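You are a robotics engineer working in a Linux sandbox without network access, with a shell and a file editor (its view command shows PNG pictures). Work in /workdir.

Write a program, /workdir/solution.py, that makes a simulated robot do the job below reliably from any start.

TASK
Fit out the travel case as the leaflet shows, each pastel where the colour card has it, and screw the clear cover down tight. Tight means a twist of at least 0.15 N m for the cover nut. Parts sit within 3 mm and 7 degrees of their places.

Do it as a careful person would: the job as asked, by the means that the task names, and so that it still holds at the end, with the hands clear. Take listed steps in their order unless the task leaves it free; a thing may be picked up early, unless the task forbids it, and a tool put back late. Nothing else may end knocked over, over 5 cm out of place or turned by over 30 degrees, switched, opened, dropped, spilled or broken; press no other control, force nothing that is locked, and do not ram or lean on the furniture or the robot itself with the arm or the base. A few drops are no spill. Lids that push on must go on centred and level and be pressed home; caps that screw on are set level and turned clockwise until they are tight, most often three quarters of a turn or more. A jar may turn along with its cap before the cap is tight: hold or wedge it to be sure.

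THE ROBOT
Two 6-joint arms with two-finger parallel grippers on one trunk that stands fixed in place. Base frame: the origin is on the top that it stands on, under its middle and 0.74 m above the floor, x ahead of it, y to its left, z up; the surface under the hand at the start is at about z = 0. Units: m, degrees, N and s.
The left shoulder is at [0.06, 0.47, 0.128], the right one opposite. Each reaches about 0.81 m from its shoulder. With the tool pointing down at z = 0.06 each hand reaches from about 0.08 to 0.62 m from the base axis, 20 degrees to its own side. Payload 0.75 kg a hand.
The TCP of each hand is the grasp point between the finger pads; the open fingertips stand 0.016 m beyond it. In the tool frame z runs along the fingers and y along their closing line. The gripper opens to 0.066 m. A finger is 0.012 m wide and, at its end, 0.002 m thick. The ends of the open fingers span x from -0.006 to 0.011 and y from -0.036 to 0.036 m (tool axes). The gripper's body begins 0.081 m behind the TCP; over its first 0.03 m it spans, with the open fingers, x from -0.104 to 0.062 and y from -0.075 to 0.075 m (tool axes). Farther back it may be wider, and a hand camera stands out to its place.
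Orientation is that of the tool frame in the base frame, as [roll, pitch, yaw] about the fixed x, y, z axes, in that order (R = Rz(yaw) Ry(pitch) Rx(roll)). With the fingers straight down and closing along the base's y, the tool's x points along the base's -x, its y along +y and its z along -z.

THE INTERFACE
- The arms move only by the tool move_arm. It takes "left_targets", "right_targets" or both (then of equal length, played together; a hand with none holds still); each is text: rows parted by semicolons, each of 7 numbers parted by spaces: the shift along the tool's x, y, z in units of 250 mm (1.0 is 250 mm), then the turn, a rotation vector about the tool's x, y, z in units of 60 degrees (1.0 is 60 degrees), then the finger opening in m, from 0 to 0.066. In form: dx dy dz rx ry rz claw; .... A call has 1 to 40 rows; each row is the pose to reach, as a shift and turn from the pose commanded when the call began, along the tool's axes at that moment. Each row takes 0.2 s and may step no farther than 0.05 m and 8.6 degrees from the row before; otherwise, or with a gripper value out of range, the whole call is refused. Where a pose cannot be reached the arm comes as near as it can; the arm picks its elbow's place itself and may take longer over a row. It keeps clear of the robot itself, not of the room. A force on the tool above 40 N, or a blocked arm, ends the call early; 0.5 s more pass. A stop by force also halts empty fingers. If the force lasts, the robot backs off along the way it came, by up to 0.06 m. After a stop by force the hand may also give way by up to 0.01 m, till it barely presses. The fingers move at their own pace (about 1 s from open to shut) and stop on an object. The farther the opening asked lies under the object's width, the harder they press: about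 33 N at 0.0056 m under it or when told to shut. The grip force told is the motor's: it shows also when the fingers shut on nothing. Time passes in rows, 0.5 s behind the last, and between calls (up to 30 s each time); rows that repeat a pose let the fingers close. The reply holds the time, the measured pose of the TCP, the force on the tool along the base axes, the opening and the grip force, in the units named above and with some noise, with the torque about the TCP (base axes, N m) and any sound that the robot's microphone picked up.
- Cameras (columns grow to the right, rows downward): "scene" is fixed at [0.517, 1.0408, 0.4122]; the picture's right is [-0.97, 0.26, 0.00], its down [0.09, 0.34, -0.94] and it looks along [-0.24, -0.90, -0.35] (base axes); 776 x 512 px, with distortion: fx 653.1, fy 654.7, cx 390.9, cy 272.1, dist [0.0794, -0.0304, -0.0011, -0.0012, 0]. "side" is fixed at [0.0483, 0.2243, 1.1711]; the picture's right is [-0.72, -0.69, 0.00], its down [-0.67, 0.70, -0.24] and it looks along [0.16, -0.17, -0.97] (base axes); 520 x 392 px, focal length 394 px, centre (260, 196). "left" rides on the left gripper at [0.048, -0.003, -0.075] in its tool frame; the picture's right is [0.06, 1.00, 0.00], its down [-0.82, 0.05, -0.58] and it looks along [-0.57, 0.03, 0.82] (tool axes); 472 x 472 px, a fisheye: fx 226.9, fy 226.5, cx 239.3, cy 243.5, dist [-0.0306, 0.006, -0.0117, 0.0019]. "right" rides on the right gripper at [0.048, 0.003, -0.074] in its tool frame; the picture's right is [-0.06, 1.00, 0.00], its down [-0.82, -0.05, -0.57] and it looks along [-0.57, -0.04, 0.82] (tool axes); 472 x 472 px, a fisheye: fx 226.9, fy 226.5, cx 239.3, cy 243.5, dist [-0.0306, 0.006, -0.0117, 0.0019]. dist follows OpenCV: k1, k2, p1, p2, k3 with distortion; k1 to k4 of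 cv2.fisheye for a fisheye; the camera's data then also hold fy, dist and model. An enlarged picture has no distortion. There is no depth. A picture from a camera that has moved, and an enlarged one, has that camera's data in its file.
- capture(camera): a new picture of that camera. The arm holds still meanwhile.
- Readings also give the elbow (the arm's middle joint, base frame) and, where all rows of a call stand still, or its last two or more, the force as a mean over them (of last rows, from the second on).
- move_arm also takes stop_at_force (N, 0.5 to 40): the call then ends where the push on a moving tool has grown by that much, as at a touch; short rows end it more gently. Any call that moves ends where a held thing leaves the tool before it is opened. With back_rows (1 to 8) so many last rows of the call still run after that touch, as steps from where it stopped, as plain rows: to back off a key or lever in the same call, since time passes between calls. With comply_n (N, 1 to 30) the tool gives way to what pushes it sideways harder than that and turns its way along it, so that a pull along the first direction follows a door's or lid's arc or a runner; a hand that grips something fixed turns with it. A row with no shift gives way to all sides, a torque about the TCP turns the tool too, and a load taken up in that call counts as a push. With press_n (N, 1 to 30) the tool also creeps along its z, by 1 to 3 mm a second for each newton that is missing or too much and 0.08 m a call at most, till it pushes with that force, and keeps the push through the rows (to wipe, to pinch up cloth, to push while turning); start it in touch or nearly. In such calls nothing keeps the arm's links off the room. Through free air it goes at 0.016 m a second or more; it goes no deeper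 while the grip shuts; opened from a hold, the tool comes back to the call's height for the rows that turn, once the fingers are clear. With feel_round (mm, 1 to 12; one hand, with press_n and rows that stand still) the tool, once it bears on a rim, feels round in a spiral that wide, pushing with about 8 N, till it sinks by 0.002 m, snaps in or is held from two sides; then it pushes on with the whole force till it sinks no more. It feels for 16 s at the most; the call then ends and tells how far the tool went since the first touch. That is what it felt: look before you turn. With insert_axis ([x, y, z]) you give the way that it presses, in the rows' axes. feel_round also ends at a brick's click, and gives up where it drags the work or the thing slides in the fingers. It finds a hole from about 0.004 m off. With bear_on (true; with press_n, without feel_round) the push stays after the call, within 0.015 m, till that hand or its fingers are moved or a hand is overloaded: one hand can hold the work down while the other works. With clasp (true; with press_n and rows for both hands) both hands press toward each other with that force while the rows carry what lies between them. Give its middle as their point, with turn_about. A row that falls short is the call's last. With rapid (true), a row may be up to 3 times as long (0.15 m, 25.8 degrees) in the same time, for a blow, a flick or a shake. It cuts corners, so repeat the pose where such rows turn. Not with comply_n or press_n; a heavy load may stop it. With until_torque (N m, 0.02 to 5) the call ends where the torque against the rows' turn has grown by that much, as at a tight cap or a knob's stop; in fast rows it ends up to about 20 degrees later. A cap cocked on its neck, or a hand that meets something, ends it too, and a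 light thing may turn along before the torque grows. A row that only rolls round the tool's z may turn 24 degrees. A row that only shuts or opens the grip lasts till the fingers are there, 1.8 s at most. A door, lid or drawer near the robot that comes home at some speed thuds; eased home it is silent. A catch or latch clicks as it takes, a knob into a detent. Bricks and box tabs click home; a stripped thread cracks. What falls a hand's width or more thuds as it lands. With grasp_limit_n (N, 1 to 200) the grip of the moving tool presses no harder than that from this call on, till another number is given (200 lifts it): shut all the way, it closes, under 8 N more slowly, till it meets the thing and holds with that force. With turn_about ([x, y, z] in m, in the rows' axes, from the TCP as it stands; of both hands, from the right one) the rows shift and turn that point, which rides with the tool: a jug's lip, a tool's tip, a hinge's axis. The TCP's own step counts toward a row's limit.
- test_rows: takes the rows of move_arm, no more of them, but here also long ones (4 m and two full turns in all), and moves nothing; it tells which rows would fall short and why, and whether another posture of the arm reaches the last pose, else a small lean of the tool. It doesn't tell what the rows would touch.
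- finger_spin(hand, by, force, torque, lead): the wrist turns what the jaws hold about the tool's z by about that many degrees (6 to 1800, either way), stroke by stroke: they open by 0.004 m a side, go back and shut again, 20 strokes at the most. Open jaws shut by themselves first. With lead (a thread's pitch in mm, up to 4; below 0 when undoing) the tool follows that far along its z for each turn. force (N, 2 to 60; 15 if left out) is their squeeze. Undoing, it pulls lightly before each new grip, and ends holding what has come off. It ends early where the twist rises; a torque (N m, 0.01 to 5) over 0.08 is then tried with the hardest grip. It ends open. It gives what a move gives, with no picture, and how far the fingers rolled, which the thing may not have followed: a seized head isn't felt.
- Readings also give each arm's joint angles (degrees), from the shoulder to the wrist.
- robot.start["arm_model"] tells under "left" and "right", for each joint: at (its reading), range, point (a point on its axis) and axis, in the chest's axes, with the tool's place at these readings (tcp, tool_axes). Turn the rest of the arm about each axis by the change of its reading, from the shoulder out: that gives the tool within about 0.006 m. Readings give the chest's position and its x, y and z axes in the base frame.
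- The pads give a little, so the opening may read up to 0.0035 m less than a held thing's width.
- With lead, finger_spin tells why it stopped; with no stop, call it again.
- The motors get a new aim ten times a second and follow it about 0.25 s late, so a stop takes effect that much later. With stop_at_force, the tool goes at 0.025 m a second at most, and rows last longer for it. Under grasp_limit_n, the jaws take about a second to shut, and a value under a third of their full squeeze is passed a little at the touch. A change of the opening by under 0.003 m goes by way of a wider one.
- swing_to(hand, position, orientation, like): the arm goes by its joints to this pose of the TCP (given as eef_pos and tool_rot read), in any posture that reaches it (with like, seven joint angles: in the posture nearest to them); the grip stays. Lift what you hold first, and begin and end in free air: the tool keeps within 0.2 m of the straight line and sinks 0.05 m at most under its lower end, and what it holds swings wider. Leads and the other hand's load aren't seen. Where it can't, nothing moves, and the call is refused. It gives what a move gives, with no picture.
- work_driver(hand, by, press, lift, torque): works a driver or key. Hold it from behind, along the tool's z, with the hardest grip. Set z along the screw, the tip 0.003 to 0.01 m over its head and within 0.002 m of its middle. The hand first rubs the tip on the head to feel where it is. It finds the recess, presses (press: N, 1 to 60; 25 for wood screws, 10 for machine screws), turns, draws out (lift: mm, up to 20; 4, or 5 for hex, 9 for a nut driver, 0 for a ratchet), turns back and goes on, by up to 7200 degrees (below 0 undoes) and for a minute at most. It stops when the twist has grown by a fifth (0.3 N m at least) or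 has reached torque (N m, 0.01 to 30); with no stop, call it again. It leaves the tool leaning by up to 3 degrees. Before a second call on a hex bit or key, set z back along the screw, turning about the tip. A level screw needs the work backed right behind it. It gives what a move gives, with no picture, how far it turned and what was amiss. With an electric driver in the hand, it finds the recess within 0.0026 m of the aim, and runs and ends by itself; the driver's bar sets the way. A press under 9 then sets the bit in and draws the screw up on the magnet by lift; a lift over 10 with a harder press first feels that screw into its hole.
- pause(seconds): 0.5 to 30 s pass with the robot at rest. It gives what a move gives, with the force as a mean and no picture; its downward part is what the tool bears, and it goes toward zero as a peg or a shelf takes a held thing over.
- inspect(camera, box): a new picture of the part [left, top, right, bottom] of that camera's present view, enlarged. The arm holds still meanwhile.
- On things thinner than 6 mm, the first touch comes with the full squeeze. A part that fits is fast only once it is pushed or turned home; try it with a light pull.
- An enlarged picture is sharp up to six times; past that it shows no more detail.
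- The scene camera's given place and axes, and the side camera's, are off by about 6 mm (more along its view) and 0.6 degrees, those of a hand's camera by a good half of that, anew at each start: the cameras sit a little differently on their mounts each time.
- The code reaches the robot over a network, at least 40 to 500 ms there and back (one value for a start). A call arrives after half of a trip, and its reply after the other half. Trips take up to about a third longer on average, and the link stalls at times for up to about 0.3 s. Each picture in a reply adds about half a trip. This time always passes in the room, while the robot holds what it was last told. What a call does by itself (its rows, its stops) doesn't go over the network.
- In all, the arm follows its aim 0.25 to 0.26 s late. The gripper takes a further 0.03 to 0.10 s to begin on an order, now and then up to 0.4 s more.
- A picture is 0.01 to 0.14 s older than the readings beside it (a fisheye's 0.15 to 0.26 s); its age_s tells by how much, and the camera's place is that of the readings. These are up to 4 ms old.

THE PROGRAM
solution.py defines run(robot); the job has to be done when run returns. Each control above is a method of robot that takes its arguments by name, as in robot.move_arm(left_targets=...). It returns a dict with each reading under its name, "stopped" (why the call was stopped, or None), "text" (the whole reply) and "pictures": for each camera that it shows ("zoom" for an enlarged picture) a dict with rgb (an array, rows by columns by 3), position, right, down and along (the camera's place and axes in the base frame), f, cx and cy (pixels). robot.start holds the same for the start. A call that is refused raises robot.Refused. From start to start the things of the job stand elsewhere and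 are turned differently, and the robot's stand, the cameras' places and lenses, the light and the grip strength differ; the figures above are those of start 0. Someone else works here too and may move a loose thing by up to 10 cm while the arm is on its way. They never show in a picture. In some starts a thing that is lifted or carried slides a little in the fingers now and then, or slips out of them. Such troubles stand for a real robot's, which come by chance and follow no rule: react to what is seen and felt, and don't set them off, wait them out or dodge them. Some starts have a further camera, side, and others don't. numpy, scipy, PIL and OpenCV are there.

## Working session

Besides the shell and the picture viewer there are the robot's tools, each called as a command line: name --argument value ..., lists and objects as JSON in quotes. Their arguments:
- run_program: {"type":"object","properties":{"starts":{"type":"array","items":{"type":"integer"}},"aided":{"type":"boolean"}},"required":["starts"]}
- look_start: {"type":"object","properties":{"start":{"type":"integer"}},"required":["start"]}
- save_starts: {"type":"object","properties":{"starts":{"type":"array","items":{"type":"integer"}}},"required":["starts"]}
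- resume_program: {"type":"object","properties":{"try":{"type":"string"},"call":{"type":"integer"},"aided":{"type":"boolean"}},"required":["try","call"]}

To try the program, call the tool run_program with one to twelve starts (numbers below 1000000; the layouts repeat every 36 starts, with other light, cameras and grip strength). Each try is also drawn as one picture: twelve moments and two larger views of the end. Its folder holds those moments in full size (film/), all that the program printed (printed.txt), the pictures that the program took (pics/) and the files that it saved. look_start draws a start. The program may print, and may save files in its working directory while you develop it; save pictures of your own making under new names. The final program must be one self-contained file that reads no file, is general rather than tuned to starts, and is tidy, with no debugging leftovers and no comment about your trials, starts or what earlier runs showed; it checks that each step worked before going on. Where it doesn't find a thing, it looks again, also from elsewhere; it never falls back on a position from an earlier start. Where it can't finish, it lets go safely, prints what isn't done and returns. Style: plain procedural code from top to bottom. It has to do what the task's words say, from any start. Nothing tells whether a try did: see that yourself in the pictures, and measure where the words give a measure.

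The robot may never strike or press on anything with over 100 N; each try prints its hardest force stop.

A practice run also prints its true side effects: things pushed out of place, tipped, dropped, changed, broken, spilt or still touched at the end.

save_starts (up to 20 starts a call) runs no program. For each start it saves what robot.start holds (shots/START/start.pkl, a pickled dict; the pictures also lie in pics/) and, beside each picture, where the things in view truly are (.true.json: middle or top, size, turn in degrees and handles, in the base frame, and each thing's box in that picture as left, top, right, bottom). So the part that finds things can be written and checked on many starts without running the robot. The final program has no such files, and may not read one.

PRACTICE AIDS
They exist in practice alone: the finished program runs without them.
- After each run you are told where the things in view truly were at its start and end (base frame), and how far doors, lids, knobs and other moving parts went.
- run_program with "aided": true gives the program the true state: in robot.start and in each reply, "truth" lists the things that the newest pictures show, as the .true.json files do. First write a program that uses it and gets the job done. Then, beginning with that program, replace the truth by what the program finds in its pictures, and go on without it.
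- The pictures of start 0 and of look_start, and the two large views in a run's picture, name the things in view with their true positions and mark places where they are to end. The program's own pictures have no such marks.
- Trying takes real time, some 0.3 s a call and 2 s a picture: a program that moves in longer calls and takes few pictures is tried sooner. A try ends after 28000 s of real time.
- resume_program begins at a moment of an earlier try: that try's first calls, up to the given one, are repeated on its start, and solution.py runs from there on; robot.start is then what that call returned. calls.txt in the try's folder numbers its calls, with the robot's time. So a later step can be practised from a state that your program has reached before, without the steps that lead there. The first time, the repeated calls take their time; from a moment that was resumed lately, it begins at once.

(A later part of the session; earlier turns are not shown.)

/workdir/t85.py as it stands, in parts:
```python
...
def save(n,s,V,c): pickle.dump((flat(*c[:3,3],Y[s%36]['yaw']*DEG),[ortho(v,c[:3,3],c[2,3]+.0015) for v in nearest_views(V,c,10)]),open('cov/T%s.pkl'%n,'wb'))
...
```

run_program --starts '[41792,41001,45003,45154,45305,45456,45607,45758,45909,46060,46211,46362]'

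```text
start 41792: the program ran to its end; ended at 1771 s after 958 calls; force stops 0; side effects: none; picture: runs/050_start41792/film.png
truly, at the start (base frame, m): case divider middle [0.146, 0.15, 0.015], turned 0.0 degrees; case divider middle [0.18, 0.15, 0.015], turned 0.0 degrees; case divider middle [0.214, 0.15, 0.015], turned 0.0 degrees; yellow half stick middle [0.154, 0.0, 0.008], turned -139.0 degrees; orange half stick middle [0.491, 0.057, 0.008], turned 32.0 degrees; red half stick middle [0.251, -0.248, 0.012], turned 18.0 degrees; pink half stick middle [0.316, -0.198, 0.012], turned -124.0 degrees; purple half stick middle [0.305, -0.057, 0.012], turned 0.0 degrees; blue half stick middle [0.177, -0.342, 0.008], turned 54.0 degrees; teal half stick middle [0.224, -0.195, 0.012], turned -119.0 degrees; green half stick middle [0.434, -0.197, 0.008], turned 114.0 degrees; brown half stick middle [0.446, -0.299, 0.008], turned -90.0 degrees; white half stick middle [0.211, -0.085, 0.012], turned -167.0 degrees; grey half stick middle [0.301, -0.36, 0.008], turned -176.0 degrees; black half stick middle [0.024, -0.225, 0.008], turned 137.0 degrees; clear case cover middle [0.215, 0.496, 0.011], turned -86.0 degrees
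truly, at the end (base frame, m): case divider middle [0.335, 0.083, 0.018], turned 91.0 degrees; case divider middle [0.335, 0.149, 0.018], turned 90.0 degrees; case divider middle [0.335, 0.215, 0.018], turned 90.0 degrees; yellow half stick middle [0.369, 0.248, 0.018], turned -89.0 degrees; orange half stick middle [0.335, 0.247, 0.018], turned 90.0 degrees; red half stick middle [0.3, 0.248, 0.018], turned 90.0 degrees; pink half stick middle [0.369, 0.182, 0.018], turned -90.0 degrees; purple half stick middle [0.335, 0.182, 0.018], turned 90.0 degrees; blue half stick middle [0.302, 0.182, 0.018], turned 91.0 degrees; teal half stick middle [0.37, 0.116, 0.018], turned -90.0 degrees; green half stick middle [0.335, 0.117, 0.018], turned -90.0 degrees; brown half stick middle [0.302, 0.117, 0.018], turned -89.0 degrees; white half stick middle [0.37, 0.051, 0.018], turned -90.0 degrees; grey half stick middle [0.336, 0.051, 0.018], turned -90.0 degrees; black half stick middle [0.301, 0.049, 0.018], turned 90.0 degrees; clear case cover middle [0.336, 0.149, 0.041], turned -90.0 degrees

start 41001: the program ran to its end; ended at 1718 s after 911 calls; force stops 0; side effects: none; picture: runs/050_start41001/film.png
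truly, at the start (base frame, m): case divider middle [0.196, 0.1, 0.015], turned 0.0 degrees; case divider middle [0.23, 0.1, 0.015], turned 0.0 degrees; case divider middle [0.264, 0.1, 0.015], turned 0.0 degrees; yellow half stick middle [0.503, -0.091, 0.008], turned -7.0 degrees; orange half stick middle [0.49, -0.405, 0.008], turned -144.0 degrees; red half stick middle [0.504, -0.313, 0.008], turned -179.0 degrees; pink half stick middle [0.436, -0.081, 0.008], turned 180.0 degrees; purple half stick middle [0.126, -0.139, 0.008], turned 14.0 degrees; blue half stick middle [0.248, -0.37, 0.008], turned 18.0 degrees; teal half stick middle [0.051, -0.133, 0.008], turned 25.0 degrees; green half stick middle [0.411, -0.298, 0.012], turned 104.0 degrees; brown half stick middle [0.107, 0.03, 0.008], turned -87.0 degrees; white half stick middle [0.499, 0.123, 0.008], turned 84.0 degrees; grey half stick middle [0.303, -0.116, 0.012], turned 49.0 degrees; black half stick middle [0.322, -0.278, 0.012], turned -179.0 degrees; clear case cover middle [0.324, 0.432, 0.011], turned -159.0 degrees
truly, at the end (base frame, m): case divider middle [0.384, 0.033, 0.018], turned 90.0 degrees; case divider middle [0.384, 0.099, 0.018], turned 90.0 degrees; case divider middle [0.384, 0.165, 0.018], turned 90.0 degrees; yellow half stick middle [0.419, 0.198, 0.018], turned 90.0 degrees; orange half stick middle [0.384, 0.198, 0.018], turned -90.0 degrees; red half stick middle [0.351, 0.198, 0.018], turned -90.0 degrees; pink half stick middle [0.419, 0.132, 0.018], turned -90.0 degrees; purple half stick middle [0.384, 0.131, 0.018], turned 90.0 degrees; blue half stick middle [0.35, 0.133, 0.018], turned 89.0 degrees; teal half stick middle [0.419, 0.066, 0.018], turned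 90.0 degrees; green half stick middle [0.384, 0.065, 0.018], turned -90.0 degrees; brown half stick middle [0.351, 0.066, 0.018], turned -90.0 degrees; white half stick middle [0.418, 0.0, 0.018], turned 90.0 degrees; grey half stick middle [0.384, 0.0, 0.018], turned 90.0 degrees; black half stick middle [0.349, 0.0, 0.018], turned -91.0 degrees; clear case cover middle [0.384, 0.099, 0.041], turned -90.0 degrees

start 45003: the program ran to its end; ended at 1618 s after 866 calls; force stops 0; side effects: none; picture: runs/050_start45003/film.png
truly, at the start (base frame, m): case divider middle [0.196, 0.1, 0.015], turned 0.0 degrees; case divider middle [0.23, 0.1, 0.015], turned 0.0 degrees; case divider middle [0.264, 0.1, 0.015], turned 0.0 degrees; yellow half stick middle [0.075, 0.166, 0.008], turned 163.0 degrees; orange half stick middle [0.453, -0.348, 0.008], turned -164.0 degrees; red half stick middle [0.51, -0.299, 0.008], turned -4.0 degrees; pink half stick middle [0.124, 0.022, 0.008], turned 42.0 degrees; purple half stick middle [0.375, -0.293, 0.012], turned -42.0 degrees; blue half stick middle [0.505, -0.18, 0.008], turned 88.0 degrees; teal half stick middle [0.468, -0.092, 0.008], turned -31.0 degrees; green half stick middle [0.403, -0.41, 0.008], turned 121.0 degrees; brown half stick middle [0.302, -0.139, 0.012], turned -68.0 degrees; white half stick middle [0.091, -0.111, 0.008], turned -177.0 degrees; grey half stick middle [0.182, -0.249, 0.008], turned -58.0 degrees; black half stick middle [0.407, -0.192, 0.012], turned -152.0 degrees; clear case cover middle [0.298, 0.473, 0.011], turned 177.0 degrees
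truly, at the end (base frame, m): case divider middle [0.385, 0.035, 0.018], turned 90.0 degrees; case divider middle [0.385, 0.101, 0.018], turned 90.0 degrees; case divider middle [0.386, 0.167, 0.018], turned 90.0 degrees; yellow half stick middle [0.42, 0.199, 0.018], turned 89.0 degrees; orange half stick middle [0.386, 0.2, 0.018], turned -91.0 degrees; red half stick middle [0.352, 0.2, 0.018], turned 89.0 degrees; pink half stick middle [0.42, 0.133, 0.018], turned -90.0 degrees; purple half stick middle [0.386, 0.133, 0.018], turned -90.0 degrees; blue half stick middle [0.352, 0.133, 0.018], turned 90.0 degrees; teal half stick middle [0.418, 0.068, 0.018], turned 90.0 degrees; green half stick middle [0.386, 0.069, 0.018], turned 90.0 degrees; brown half stick middle [0.352, 0.069, 0.018], turned -91.0 degrees; white half stick middle [0.419, 0.002, 0.018], turned 90.0 degrees; grey half stick middle [0.385, 0.002, 0.018], turned -90.0 degrees; black half stick middle [0.351, 0.002, 0.018], turned -91.0 degrees; clear case cover middle [0.385, 0.1, 0.041], turned -90.0 degrees

start 45154: the program ran to its end; ended at 1736 s after 820 calls; force stops 0; side effects: none; picture: runs/050_start45154/film.png
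truly, at the start (base frame, m): case divider middle [0.146, 0.1, 0.015], turned 0.0 degrees; case divider middle [0.18, 0.1, 0.015], turned 0.0 degrees; case divider middle [0.214, 0.1, 0.015], turned 0.0 degrees; yellow half stick middle [0.028, -0.135, 0.008], turned -8.0 degrees; orange half stick middle [0.462, -0.126, 0.008], turned 67.0 degrees; red half stick middle [0.417, -0.319, 0.008], turned 110.0 degrees; pink half stick middle [0.246, -0.127, 0.012], turned -92.0 degrees; purple half stick middle [0.286, -0.306, 0.012], turned 92.0 degrees; blue half stick middle [0.309, -0.124, 0.012], turned 84.0 degrees; teal half stick middle [0.242, -0.194, 0.012], turned 3.0 degrees; green half stick middle [0.105, -0.282, 0.008], turned 18.0 degrees; brown half stick middle [0.456, -0.05, 0.008], turned 58.0 degrees; white half stick middle [0.186, -0.059, 0.008], turned 6.0 degrees; grey half stick middle [0.084, 0.075, 0.008], turned 71.0 degrees; black half stick middle [0.153, -0.128, 0.008], turned 46.0 degrees; clear case cover middle [0.24, 0.473, 0.011], turned -110.0 degrees
truly, at the end (base frame, m): case divider middle [0.335, 0.035, 0.018], turned 90.0 degrees; case divider middle [0.335, 0.101, 0.018], turned 90.0 degrees; case divider middle [0.335, 0.166, 0.018], turned 90.0 degrees; yellow half stick middle [0.369, 0.2, 0.018], turned -90.0 degrees; orange half stick middle [0.335, 0.201, 0.018], turned 90.0 degrees; red half stick middle [0.301, 0.2, 0.018], turned 90.0 degrees; pink half stick middle [0.369, 0.133, 0.018], turned -90.0 degrees; purple half stick middle [0.336, 0.134, 0.018], turned -90.0 degrees; blue half stick middle [0.301, 0.133, 0.018], turned 90.0 degrees; teal half stick middle [0.369, 0.069, 0.018], turned 90.0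 degrees; green half stick middle [0.334, 0.067, 0.018], turned -90.0 degrees; brown half stick middle [0.301, 0.067, 0.018], turned 90.0 degrees; white half stick middle [0.368, 0.003, 0.018], turned 90.0 degrees; grey half stick middle [0.334, 0.001, 0.018], turned 90.0 degrees; black half stick middle [0.301, 0.003, 0.018], turned 90.0 degrees; clear case cover middle [0.334, 0.101, 0.041], turned -90.0 degrees

start 45305: the program ran to its end; ended at 2204 s after 998 calls; force stops 0; side effects: none; picture: runs/050_start45305/film.png
truly, at the start (base frame, m): case divider middle [0.196, 0.1, 0.015], turned 0.0 degrees; case divider middle [0.23, 0.1, 0.015], turned 0.0 degrees; case divider middle [0.264, 0.1, 0.015], turned 0.0 degrees; yellow half stick middle [0.538, -0.082, 0.008], turned 32.0 degrees; orange half stick middle [0.195, -0.017, 0.008], turned 2.0 degrees; red half stick middle [0.062, -0.081, 0.008], turned 66.0 degrees; pink half stick middle [0.54, -0.143, 0.008], turned 0.0 degrees; purple half stick middle [0.556, -0.201, 0.008], turned 76.0 degrees; blue half stick middle [0.334, -0.078, 0.008], turned -8.0 degrees; teal half stick middle [0.549, -0.323, 0.008], turned -148.0 degrees; green half stick middle [0.287, -0.228, 0.012], turned 23.0 degrees; brown half stick middle [0.179, -0.301, 0.008], turned -26.0 degrees; white half stick middle [0.127, -0.245, 0.008], turned -152.0 degrees; grey half stick middle [0.41, -0.394, 0.008], turned -42.0 degrees; black half stick middle [0.478, -0.39, 0.008], turned -111.0 degrees; clear case cover middle [0.339, 0.476, 0.011], turned 106.0 degrees
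truly, at the end (base frame, m): case divider middle [0.386, 0.035, 0.018], turned 90.0 degrees; case divider middle [0.386, 0.101, 0.018], turned 90.0 degrees; case divider middle [0.386, 0.167, 0.018], turned 90.0 degrees; yellow half stick middle [0.421, 0.199, 0.018], turned 90.0 degrees; orange half stick middle [0.387, 0.199, 0.018], turned -90.0 degrees; red half stick middle [0.352, 0.2, 0.018], turned 90.0 degrees; pink half stick middle [0.42, 0.134, 0.018], turned 89.0 degrees; purple half stick middle [0.386, 0.135, 0.018], turned 90.0 degrees; blue half stick middle [0.352, 0.133, 0.018], turned -90.0 degrees; teal half stick middle [0.421, 0.068, 0.018], turned -91.0 degrees; green half stick middle [0.385, 0.069, 0.018], turned 89.0 degrees; brown half stick middle [0.352, 0.069, 0.018], turned -91.0 degrees; white half stick middle [0.42, 0.003, 0.018], turned -90.0 degrees; grey half stick middle [0.386, 0.003, 0.018], turned 90.0 degrees; black half stick middle [0.352, 0.002, 0.018], turned -90.0 degrees; clear case cover middle [0.387, 0.101, 0.041], turned 90.0 degrees

start 45456: the program ran to its end; ended at 1857 s after 964 calls; force stops 0; side effects: none; picture: runs/050_start45456/film.png
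truly, at the start (base frame, m): case divider middle [0.196, 0.1, 0.015], turned 0.0 degrees; case divider middle [0.23, 0.1, 0.015], turned 0.0 degrees; case divider middle [0.264, 0.1, 0.015], turned 0.0 degrees; yellow half stick middle [0.257, -0.302, 0.012], turned 79.0 degrees; orange half stick middle [0.297, -0.313, 0.012], turned -72.0 degrees; red half stick middle [0.496, -0.118, 0.008], turned 121.0 degrees; pink half stick middle [0.371, -0.395, 0.008], turned -180.0 degrees; purple half stick middle [0.394, -0.166, 0.012], turned -134.0 degrees; blue half stick middle [0.29, -0.41, 0.008], turned 8.0 degrees; teal half stick middle [0.49, -0.269, 0.008], turned 10.0 degrees; green half stick middle [0.067, -0.127, 0.008], turned 38.0 degrees; brown half stick middle [0.145, -0.09, 0.008], turned 94.0 degrees; white half stick middle [0.208, -0.225, 0.008], turned -12.0 degrees; grey half stick middle [0.472, -0.365, 0.008], turned -88.0 degrees; black half stick middle [0.359, -0.268, 0.012], turned 141.0 degrees; clear case cover middle [0.32, 0.465, 0.011], turned 36.0 degrees
truly, at the end (base frame, m): case divider middle [0.386, 0.035, 0.018], turned 90.0 degrees; case divider middle [0.386, 0.101, 0.018], turned 90.0 degrees; case divider middle [0.386, 0.167, 0.018], turned 90.0 degrees; yellow half stick middle [0.42, 0.201, 0.018], turned 91.0 degrees; orange half stick middle [0.386, 0.201, 0.018], turned -90.0 degrees; red half stick middle [0.352, 0.201, 0.018], turned 90.0 degrees; pink half stick middle [0.421, 0.133, 0.018], turned -90.0 degrees; purple half stick middle [0.386, 0.133, 0.018], turned -89.0 degrees; blue half stick middle [0.352, 0.134, 0.018], turned 90.0 degrees; teal half stick middle [0.421, 0.069, 0.018], turned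 90.0 degrees; green half stick middle [0.387, 0.069, 0.018], turned 90.0 degrees; brown half stick middle [0.351, 0.069, 0.018], turned 90.0 degrees; white half stick middle [0.421, 0.003, 0.018], turned 90.0 degrees; grey half stick middle [0.386, 0.003, 0.018], turned -90.0 degrees; black half stick middle [0.353, 0.003, 0.018], turned -90.0 degrees; clear case cover middle [0.386, 0.101, 0.041], turned 90.0 degrees

start 45607: the program ran to its end; ended at 2026 s after 1063 calls; force stops 0; side effects: none; picture: runs/050_start45607/film.png
truly, at the start (base frame, m): case divider middle [0.146, 0.15, 0.015], turned 0.0 degrees; case divider middle [0.18, 0.15, 0.015], turned 0.0 degrees; case divider middle [0.214, 0.15, 0.015], turned 0.0 degrees; yellow half stick middle [0.349, -0.224, 0.012], turned 113.0 degrees; orange half stick middle [0.299, -0.126, 0.012], turned -156.0 degrees; red half stick middle [0.432, -0.288, 0.008], turned 7.0 degrees; pink half stick middle [0.238, -0.076, 0.012], turned -61.0 degrees; purple half stick middle [0.471, 0.097, 0.008], turned 88.0 degrees; blue half stick middle [0.103, -0.299, 0.008], turned 17.0 degrees; teal half stick middle [0.283, -0.23, 0.012], turned -159.0 degrees; green half stick middle [0.255, -0.375, 0.008], turned 32.0 degrees; brown half stick middle [0.492, -0.334, 0.008], turned 0.0 degrees; white half stick middle [0.211, -0.216, 0.012], turned 78.0 degrees; grey half stick middle [0.082, 0.177, 0.008], turned -142.0 degrees; black half stick middle [0.433, -0.089, 0.008], turned -15.0 degrees; clear case cover middle [0.267, 0.488, 0.011], turned 104.0 degrees
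truly, at the end (base frame, m): case divider middle [0.336, 0.085, 0.018], turned 90.0 degrees; case divider middle [0.336, 0.151, 0.018], turned 90.0 degrees; case divider middle [0.336, 0.216, 0.018], turned 90.0 degrees; yellow half stick middle [0.369, 0.25, 0.018], turned 90.0 degrees; orange half stick middle [0.336, 0.249, 0.018], turned -91.0 degrees; red half stick middle [0.302, 0.249, 0.018], turned 90.0 degrees; pink half stick middle [0.369, 0.183, 0.018], turned -90.0 degrees; purple half stick middle [0.335, 0.185, 0.018], turned 90.0 degrees; blue half stick middle [0.302, 0.183, 0.018], turned -90.0 degrees; teal half stick middle [0.37, 0.117, 0.018], turned -90.0 degrees; green half stick middle [0.336, 0.117, 0.018], turned 90.0 degrees; brown half stick middle [0.302, 0.118, 0.018], turned 90.0 degrees; white half stick middle [0.37, 0.052, 0.018], turned 91.0 degrees; grey half stick middle [0.337, 0.051, 0.018], turned -90.0 degrees; black half stick middle [0.302, 0.051, 0.018], turned 91.0 degrees; clear case cover middle [0.337, 0.15, 0.041], turned 90.0 degrees

start 45758: the program ran to its end; ended at 1641 s after 907 calls; force stops 0; side effects: none; picture: runs/050_start45758/film.png
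truly, at the start (base frame, m): case divider middle [0.196, 0.0, 0.015], turned 0.0 degrees; case divider middle [0.23, 0.0, 0.015], turned 0.0 degrees; case divider middle [0.264, 0.0, 0.015], turned 0.0 degrees; yellow half stick middle [0.492, -0.309, 0.008], turned 21.0 degrees; orange half stick middle [0.311, -0.373, 0.012], turned 59.0 degrees; red half stick middle [0.126, -0.102, 0.008], turned 1.0 degrees; pink half stick middle [0.353, -0.494, 0.008], turned 165.0 degrees; purple half stick middle [0.261, -0.304, 0.012], turned 171.0 degrees; blue half stick middle [0.109, -0.266, 0.008], turned -2.0 degrees; teal half stick middle [0.274, -0.218, 0.012], turned 115.0 degrees; green half stick middle [0.335, -0.202, 0.012], turned -180.0 degrees; brown half stick middle [0.216, -0.492, 0.008], turned 133.0 degrees; white half stick middle [0.068, -0.097, 0.008], turned 120.0 degrees; grey half stick middle [0.563, -0.45, 0.008], turned 123.0 degrees; black half stick middle [0.492, -0.244, 0.008], turned -44.0 degrees; clear case cover middle [0.326, 0.388, 0.011], turned -169.0 degrees
truly, at the end (base frame, m): case divider middle [0.385, -0.066, 0.018], turned -90.0 degrees; case divider middle [0.385, 0.0, 0.018], turned -90.0 degrees; case divider middle [0.386, 0.066, 0.018], turned 90.0 degrees; yellow half stick middle [0.42, 0.099, 0.018], turned 89.0 degrees; orange half stick middle [0.387, 0.099, 0.018], turned -91.0 degrees; red half stick middle [0.352, 0.098, 0.018], turned -91.0 degrees; pink half stick middle [0.42, 0.034, 0.018], turned -91.0 degrees; purple half stick middle [0.386, 0.033, 0.018], turned -90.0 degrees; blue half stick middle [0.352, 0.032, 0.018], turned 90.0 degrees; teal half stick middle [0.42, -0.033, 0.018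], turned 89.0 degrees; green half stick middle [0.385, -0.034, 0.018], turned -90.0 degrees; brown half stick middle [0.352, -0.032, 0.018], turned 90.0 degrees; white half stick middle [0.419, -0.1, 0.018], turned -90.0 degrees; grey half stick middle [0.384, -0.1, 0.018], turned -90.0 degrees; black half stick middle [0.351, -0.1, 0.018], turned 90.0 degrees; clear case cover middle [0.385, 0.0, 0.041], turned -91.0 degrees

start 45909: the program ran to its end; ended at 1788 s after 887 calls; force stops 0; side effects: none; picture: runs/050_start45909/film.png
truly, at the start (base frame, m): case divider middle [0.146, 0.1, 0.015], turned 0.0 degrees; case divider middle [0.18, 0.1, 0.015], turned 0.0 degrees; case divider middle [0.214, 0.1, 0.015], turned 0.0 degrees; yellow half stick middle [0.423, -0.38, 0.008], turned 153.0 degrees; orange half stick middle [0.271, -0.27, 0.012], turned 103.0 degrees; red half stick middle [0.258, -0.198, 0.012], turned -93.0 degrees; pink half stick middle [0.069, -0.11, 0.008], turned -139.0 degrees; purple half stick middle [0.36, -0.238, 0.012], turned -104.0 degrees; blue half stick middle [0.048, -0.23, 0.008], turned 40.0 degrees; teal half stick middle [0.353, -0.408, 0.008], turned -80.0 degrees; green half stick middle [0.164, -0.068, 0.008], turned -170.0 degrees; brown half stick middle [0.37, -0.142, 0.012], turned -71.0 degrees; white half stick middle [0.283, -0.406, 0.008], turned 25.0 degrees; grey half stick middle [0.464, -0.099, 0.008], turned 12.0 degrees; black half stick middle [0.447, -0.19, 0.008], turned 20.0 degrees; clear case cover middle [0.32, 0.363, 0.011], turned -172.0 degrees
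truly, at the end (base frame, m): case divider middle [0.334, 0.033, 0.018], turned 90.0 degrees; case divider middle [0.334, 0.098, 0.018], turned 90.0 degrees; case divider middle [0.334, 0.165, 0.018], turned 90.0 degrees; yellow half stick middle [0.369, 0.197, 0.018], turned 90.0 degrees; orange half stick middle [0.334, 0.197, 0.018], turned 90.0 degrees; red half stick middle [0.3, 0.197, 0.018], turned -90.0 degrees; pink half stick middle [0.368, 0.131, 0.018], turned -90.0 degrees; purple half stick middle [0.334, 0.131, 0.018], turned 90.0 degrees; blue half stick middle [0.301, 0.133, 0.018], turned -90.0 degrees; teal half stick middle [0.368, 0.067, 0.018], turned 90.0 degrees; green half stick middle [0.333, 0.066, 0.018], turned 90.0 degrees; brown half stick middle [0.3, 0.067, 0.018], turned -90.0 degrees; white half stick middle [0.369, 0.001, 0.018], turned 90.0 degrees; grey half stick middle [0.333, -0.001, 0.018], turned 90.0 degrees; black half stick middle [0.3, 0.0, 0.018], turned 90.0 degrees; clear case cover middle [0.333, 0.099, 0.041], turned -90.0 degrees

start 46060: the program ran to its end; ended at 1769 s after 919 calls; force stops 0; side effects: none; picture: runs/050_start46060/film.png
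truly, at the start (base frame, m): case divider middle [0.196, 0.1, 0.015], turned 0.0 degrees; case divider middle [0.23, 0.1, 0.015], turned 0.0 degrees; case divider middle [0.264, 0.1, 0.015], turned 0.0 degrees; yellow half stick middle [0.273, -0.389, 0.008], turned -137.0 degrees; orange half stick middle [0.288, -0.131, 0.012], turned 95.0 degrees; red half stick middle [0.565, -0.359, 0.008], turned -131.0 degrees; pink half stick middle [0.513, 0.009, 0.008], turned 64.0 degrees; purple half stick middle [0.097, -0.169, 0.008], turned -114.0 degrees; blue half stick middle [0.408, -0.28, 0.012], turned 160.0 degrees; teal half stick middle [0.558, -0.297, 0.008], turned -175.0 degrees; green half stick middle [0.41, -0.227, 0.012], turned -15.0 degrees; brown half stick middle [0.513, -0.124, 0.008], turned 109.0 degrees; white half stick middle [0.079, -0.085, 0.008], turned 72.0 degrees; grey half stick middle [0.148, 0.0, 0.008], turned -169.0 degrees; black half stick middle [0.282, -0.19, 0.012], turned 10.0 degrees; clear case cover middle [0.324, 0.479, 0.011], turned 24.0 degrees
truly, at the end (base frame, m): case divider middle [0.384, 0.033, 0.018], turned 90.0 degrees; case divider middle [0.384, 0.1, 0.018], turned 90.0 degrees; case divider middle [0.384, 0.166, 0.018], turned 90.0 degrees; yellow half stick middle [0.417, 0.198, 0.018], turned -90.0 degrees; orange half stick middle [0.384, 0.198, 0.018], turned -91.0 degrees; red half stick middle [0.351, 0.198, 0.018], turned -90.0 degrees; pink half stick middle [0.419, 0.131, 0.018], turned 90.0 degrees; purple half stick middle [0.384, 0.132, 0.018], turned -90.0 degrees; blue half stick middle [0.351, 0.132, 0.018], turned 90.0 degrees; teal half stick middle [0.418, 0.065, 0.018], turned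 -90.0 degrees; green half stick middle [0.384, 0.067, 0.018], turned -90.0 degrees; brown half stick middle [0.35, 0.067, 0.018], turned 90.0 degrees; white half stick middle [0.418, 0.001, 0.018], turned 89.0 degrees; grey half stick middle [0.385, 0.0, 0.018], turned -90.0 degrees; black half stick middle [0.35, 0.0, 0.018], turned 90.0 degrees; clear case cover middle [0.385, 0.098, 0.041], turned 90.0 degrees

start 46211: the program ran to its end; ended at 1814 s after 945 calls; force stops 0; side effects: none; picture: runs/050_start46211/film.png
truly, at the start (base frame, m): case divider middle [0.196, 0.1, 0.015], turned 0.0 degrees; case divider middle [0.23, 0.1, 0.015], turned 0.0 degrees; case divider middle [0.264, 0.1, 0.015], turned 0.0 degrees; yellow half stick middle [0.242, -0.047, 0.008], turned -57.0 degrees; orange half stick middle [0.177, -0.324, 0.008], turned -142.0 degrees; red half stick middle [0.112, 0.015, 0.008], turned 20.0 degrees; pink half stick middle [0.509, -0.178, 0.008], turned 116.0 degrees; purple half stick middle [0.266, -0.395, 0.008], turned 127.0 degrees; blue half stick middle [0.349, -0.265, 0.012], turned -83.0 degrees; teal half stick middle [0.52, -0.289, 0.008], turned 46.0 degrees; green half stick middle [0.498, -0.076, 0.008], turned -59.0 degrees; brown half stick middle [0.111, -0.135, 0.008], turned -178.0 degrees; white half stick middle [0.338, -0.169, 0.012], turned -55.0 degrees; grey half stick middle [0.271, -0.207, 0.012], turned -113.0 degrees; black half stick middle [0.146, -0.238, 0.008], turned -170.0 degrees; clear case cover middle [0.368, 0.463, 0.011], turned -149.0 degrees
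truly, at the end (base frame, m): case divider middle [0.384, 0.033, 0.018], turned 90.0 degrees; case divider middle [0.385, 0.099, 0.018], turned 90.0 degrees; case divider middle [0.384, 0.165, 0.018], turned 90.0 degrees; yellow half stick middle [0.418, 0.197, 0.018], turned -90.0 degrees; orange half stick middle [0.385, 0.198, 0.018], turned -90.0 degrees; red half stick middle [0.351, 0.198, 0.018], turned -90.0 degrees; pink half stick middle [0.418, 0.131, 0.018], turned 90.0 degrees; purple half stick middle [0.384, 0.132, 0.018], turned 90.0 degrees; blue half stick middle [0.351, 0.131, 0.018], turned -90.0 degrees; teal half stick middle [0.419, 0.066, 0.018], turned 89.0 degrees; green half stick middle [0.384, 0.066, 0.018], turned -91.0 degrees; brown half stick middle [0.35, 0.065, 0.018], turned 90.0 degrees; white half stick middle [0.418, 0.0, 0.018], turned -90.0 degrees; grey half stick middle [0.385, 0.001, 0.018], turned -91.0 degrees; black half stick middle [0.35, 0.001, 0.018], turned -91.0 degrees; clear case cover middle [0.384, 0.1, 0.041], turned -90.0 degrees

start 46362: the program ran to its end; ended at 1756 s after 899 calls; force stops 0; side effects: none; picture: runs/050_start46362/film.png
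truly, at the start (base frame, m): case divider middle [0.196, 0.1, 0.015], turned 0.0 degrees; case divider middle [0.23, 0.1, 0.015], turned 0.0 degrees; case divider middle [0.264, 0.1, 0.015], turned 0.0 degrees; yellow half stick middle [0.118, -0.159, 0.008], turned -88.0 degrees; orange half stick middle [0.371, -0.389, 0.008], turned 109.0 degrees; red half stick middle [0.16, -0.051, 0.008], turned -98.0 degrees; pink half stick middle [0.387, -0.138, 0.012], turned -160.0 degrees; purple half stick middle [0.064, -0.089, 0.008], turned 173.0 degrees; blue half stick middle [0.51, -0.381, 0.008], turned -49.0 degrees; teal half stick middle [0.496, -0.145, 0.008], turned -106.0 degrees; green half stick middle [0.408, -0.222, 0.012], turned 82.0 degrees; brown half stick middle [0.168, -0.263, 0.008], turned 19.0 degrees; white half stick middle [0.505, 0.0, 0.008], turned 161.0 degrees; grey half stick middle [0.098, 0.066, 0.008], turned -143.0 degrees; black half stick middle [0.33, -0.246, 0.012], turned -162.0 degrees; clear case cover middle [0.297, 0.437, 0.011], turned 159.0 degrees
truly, at the end (base frame, m): case divider middle [0.384, 0.035, 0.018], turned 90.0 degrees; case divider middle [0.385, 0.1, 0.018], turned 90.0 degrees; case divider middle [0.386, 0.166, 0.018], turned 90.0 degrees; yellow half stick middle [0.42, 0.198, 0.018], turned -91.0 degrees; orange half stick middle [0.387, 0.2, 0.018], turned 89.0 degrees; red half stick middle [0.353, 0.201, 0.018], turned -90.0 degrees; pink half stick middle [0.42, 0.133, 0.018], turned -90.0 degrees; purple half stick middle [0.385, 0.134, 0.018], turned -90.0 degrees; blue half stick middle [0.351, 0.134, 0.018], turned -90.0 degrees; teal half stick middle [0.42, 0.067, 0.018], turned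 -91.0 degrees; green half stick middle [0.384, 0.067, 0.018], turned 90.0 degrees; brown half stick middle [0.351, 0.068, 0.018], turned 89.0 degrees; white half stick middle [0.418, 0.002, 0.018], turned 89.0 degrees; grey half stick middle [0.385, 0.001, 0.018], turned -90.0 degrees; black half stick middle [0.351, 0.003, 0.018], turned -90.0 degrees; clear case cover middle [0.385, 0.1, 0.041], turned 89.0 degrees
```

```bash
cd /workdir; ls runs/050_start45003 runs/050_start45003/film; head -5 runs/050_start45003/calls.txt | cut -c1-300; tail -40 runs/050_start45003/calls.txt | cut -c1-260 | head -12; for d in runs/050_*; do echo $d "printed: $(wc -c < $d/printed.txt)" "left-tool: $(grep -c 'left the tool' $d/calls.txt)" "stopped: $(grep -c 'stopped' $d/calls.txt)"; done
```

```text
runs/050_start45003:
calls.txt
film
film.png
pics
printed.txt
solution.py

runs/050_start45003/film:
00_0s.png
01_42s.png
02_124s.png
03_179s.png
04_277s.png
05_385s.png
06_588s.png
07_811s.png
08_999s.png
09_1171s.png
10_1451s.png
11_1618s.png
1 1.7 s swing_to
2 3.4 s swing_to
3 5.6 s move_arm
4 5.7 s capture
5 8.4 s move_arm
827 1508.3 s move_arm
828 1520.5 s move_arm
829 1522.1 s move_arm
830 1525.8 s move_arm
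831 1527.2 s move_arm
832 1528.4 s move_arm
833 1530.3 s move_arm
834 1542.1 s move_arm
835 1543.7 s move_arm
836 1547.7 s move_arm
837 1548.8 s move_arm
838 1550.2 s move_arm
runs/050_start41001 printed: 0 left-tool: 0 stopped: 0
runs/050_start41792 printed: 0 left-tool: 0 stopped: 0
runs/050_start45003 printed: 0 left-tool: 0 stopped: 0
runs/050_start45154 printed: 0 left-tool: 0 stopped: 0
runs/050_start45305 printed: 0 left-tool: 0 stopped: 0
runs/050_start45456 printed: 0 left-tool: 0 stopped: 0
runs/050_start45607 printed: 0 left-tool: 0 stopped: 0
runs/050_start45758 printed: 0 left-tool: 0 stopped: 0
runs/050_start45909 printed: 0 left-tool: 0 stopped: 0
runs/050_start46060 printed: 0 left-tool: 0 stopped: 0
runs/050_start46211 printed: 0 left-tool: 0 stopped: 0
runs/050_start46362 printed: 0 left-tool: 0 stopped: 0
```

View /workdir/runs/050_start45607/film.png

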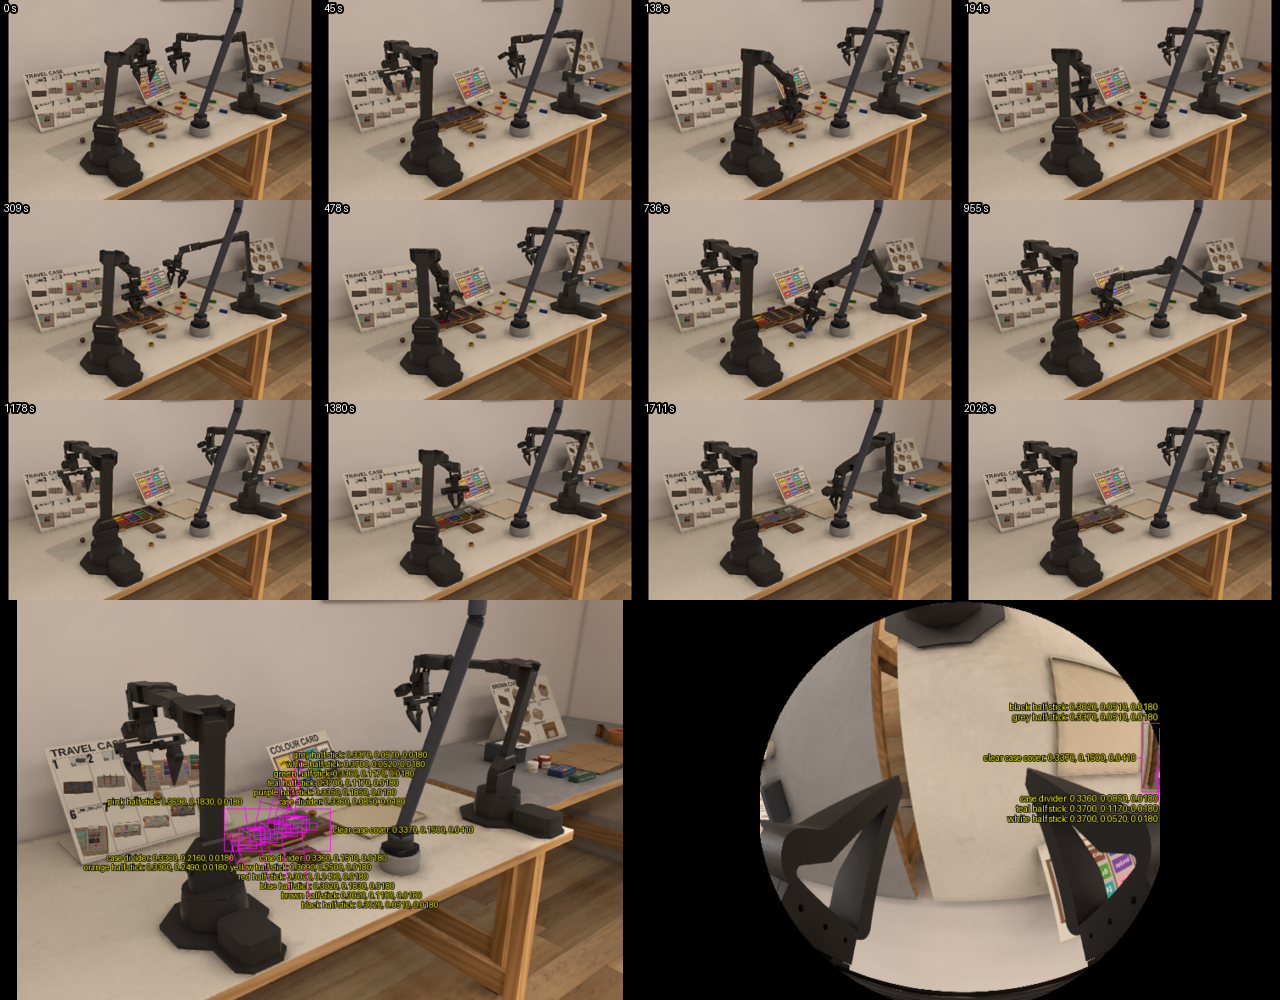

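```bash
cd /workdir; cat > endpics.py <<'E'
import sys,glob,os,re,json,numpy as np
from PIL import Image,ImageDraw
run=sys.argv[1];T=[]
for d in sorted(glob.glob(f'runs/{run}_*')):
    P=sorted((int(os.path.basename(f).split('_')[0]),f) for f in glob.glob(d+'/pics/*.png') if 'zoom' not in f)[4:]
    t=''.join(f.split('_')[-1][0] for _,f in P)
    C=[l.split() for l in open(d+'/calls.txt')]
    print(d[-5:],'surveys at calls',[P[m.start()][0] for m in re.finditer('l'*8+'r'*8,t)],'swings',[int(c[0]) for c in C if c[3]=='swing_to'][2:])
    im=Image.open(P[-1][1]).convert('RGB').crop((0,90,330,330)).resize((495,360),Image.LANCZOS);ImageDraw.Draw(im).text((4,4),d[-5:],fill=(255,0,0));T.append(np.array(im))
while len(T)%3: T.append(T[0]*0)
Image.fromarray(np.vstack([np.hstack(T[k:k+3]) for k in range(0,len(T),3)])).save('o.png')
E
python3 endpics.py 050
```

```text
41001 surveys at calls [5, 562] swings [814, 906]
41792 surveys at calls [5] swings [791, 953]
45003 surveys at calls [5, 419, 683] swings [627, 775, 861]
45154 surveys at calls [5] swings [716, 815]
45305 surveys at calls [5] swings [857, 993]
45456 surveys at calls [5, 224, 562] swings [807, 959]
45607 surveys at calls [5] swings [897, 1058]
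45758 surveys at calls [4] swings [776, 902]
45909 surveys at calls [5, 230] swings [770, 882]
46060 surveys at calls [5] swings [802, 914]
46211 surveys at calls [5, 235] swings [805, 940]
46362 surveys at calls [5, 218] swings [787, 894]
```

View /workdir/o.png

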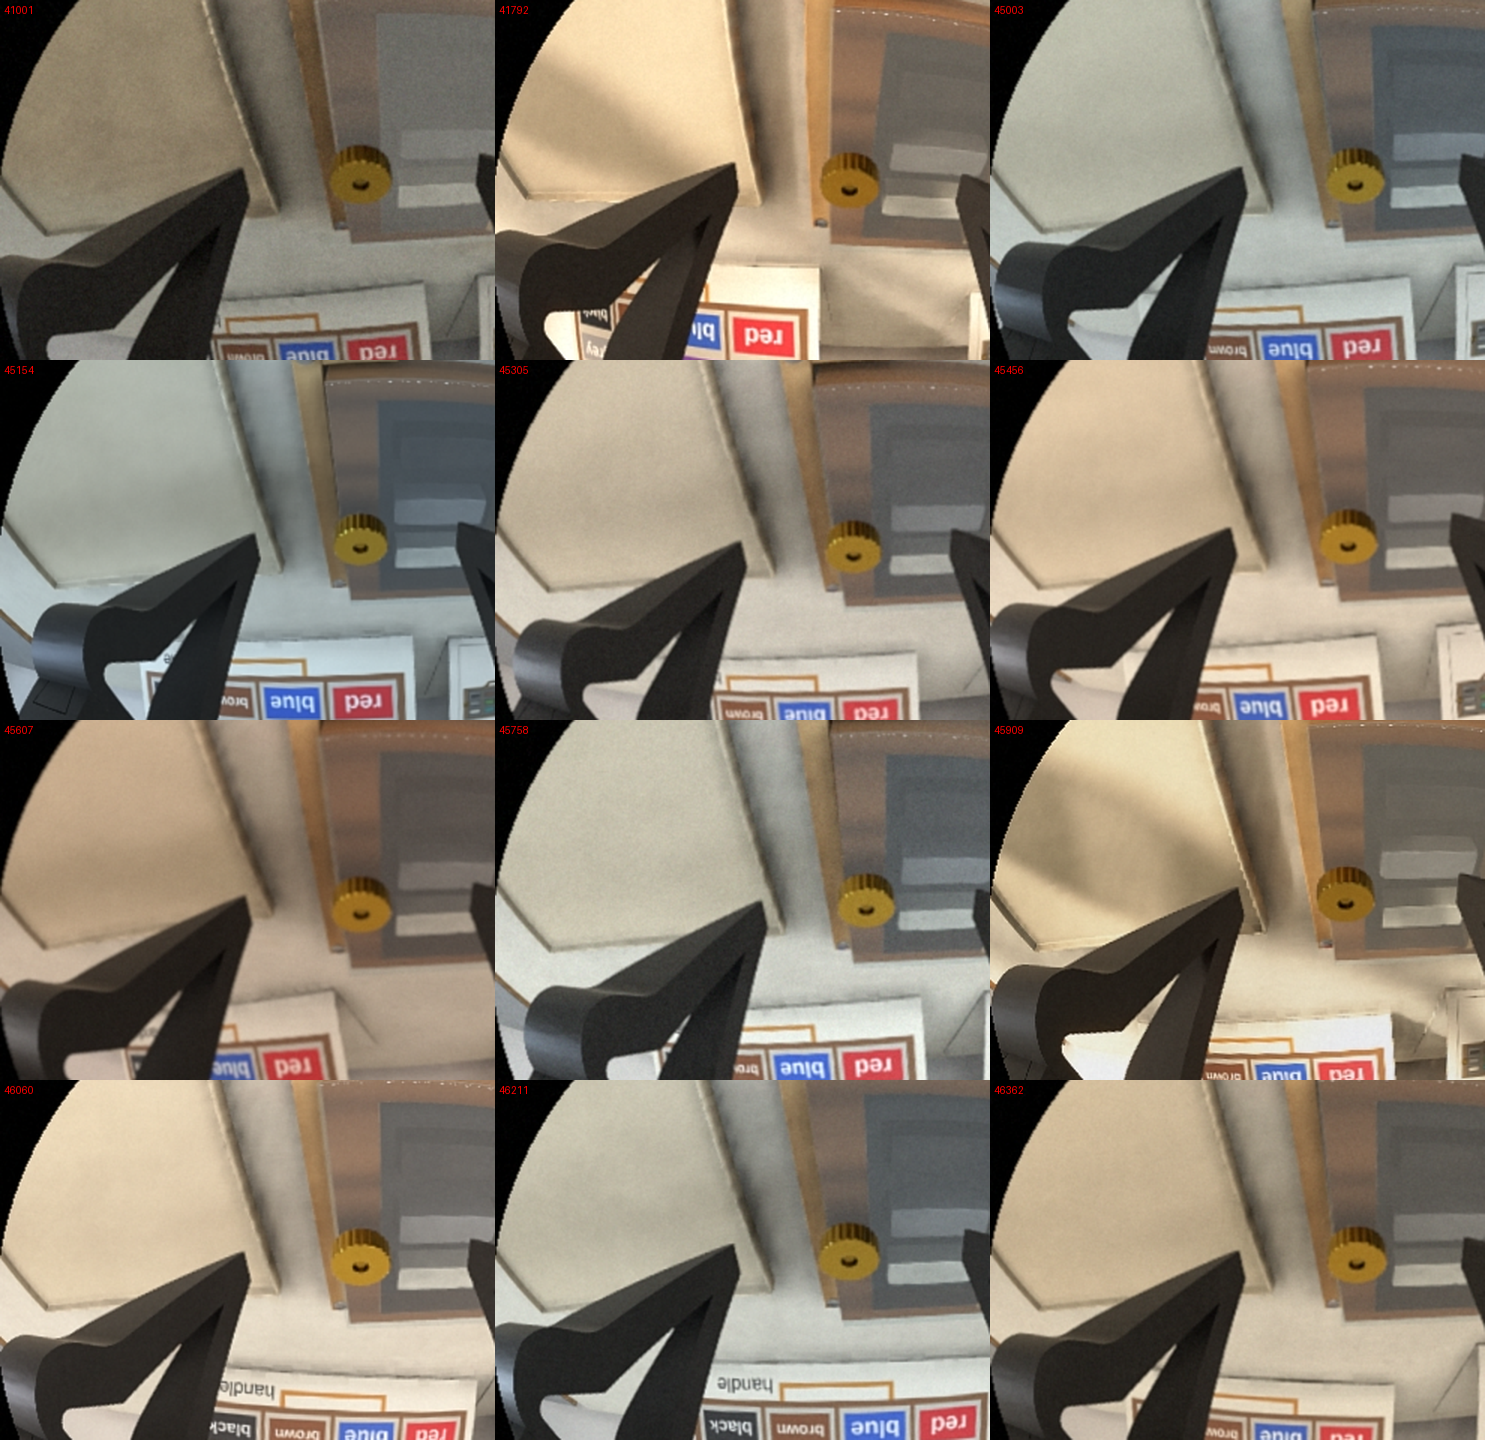

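```bash
cd /workdir; cat > endpics2.py <<'E'
import sys,glob,os,re,json,numpy as np
from PIL import Image,ImageDraw
run=sys.argv[1];T=[];E=[]
def lab(im,s): ImageDraw.Draw(im).text((4,4),s,fill=(255,0,0));return np.array(im)
def save(T,n,f):
    while len(T)%n: T.append(T[0]*0)
    Image.fromarray(np.vstack([np.hstack(T[k:k+n]) for k in range(0,len(T),n)])).save(f)
for d in sorted(glob.glob(f'runs/{run}_*')):
    P=sorted((int(os.path.basename(f).split('_')[0]),f) for f in glob.glob(d+'/pics/*.png') if 'zoom' not in f)[4:]
    t=''.join(f.split('_')[-1][0] for _,f in P)
    C=[l.split() for l in open(d+'/calls.txt')];S=[int(c[0]) for c in C if c[3]=='swing_to'][2:]
    k,f=[p for p in P if p[0]>S[-2]][1]
    T.append(lab(Image.open(f).convert('RGB').crop((140,130,340,290)).resize((360,288),Image.LANCZOS),d[-5:]))
    for i in [m.start() for m in re.finditer('l'*8+'r'*8,t)][1:]+[min(i for i,p in enumerate(P) if p[0]>s)+1 for s in S[:-2]]:
        print(d[-5:],[p[0] for p in P[i-3:i+1]])
        for k,f in P[i-2:i]: E.append(lab(Image.open(f).convert('RGB').crop((56,40,416,340)),f'{d[-5:]} {k}'))
save(T,4,'o.png');save(E,4,'o2.png')
E
python3 endpics2.py 050
```

```text
41001 [552, 555, 558, 562]
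45003 [393, 397, 408, 419]
45003 [661, 664, 668, 683]
45003 [614, 627, 629, 631]
45456 [196, 208, 219, 224]
45456 [542, 558, 560, 562]
45909 [203, 215, 226, 230]
46211 [225, 227, 230, 235]
46362 [198, 202, 204, 218]
```

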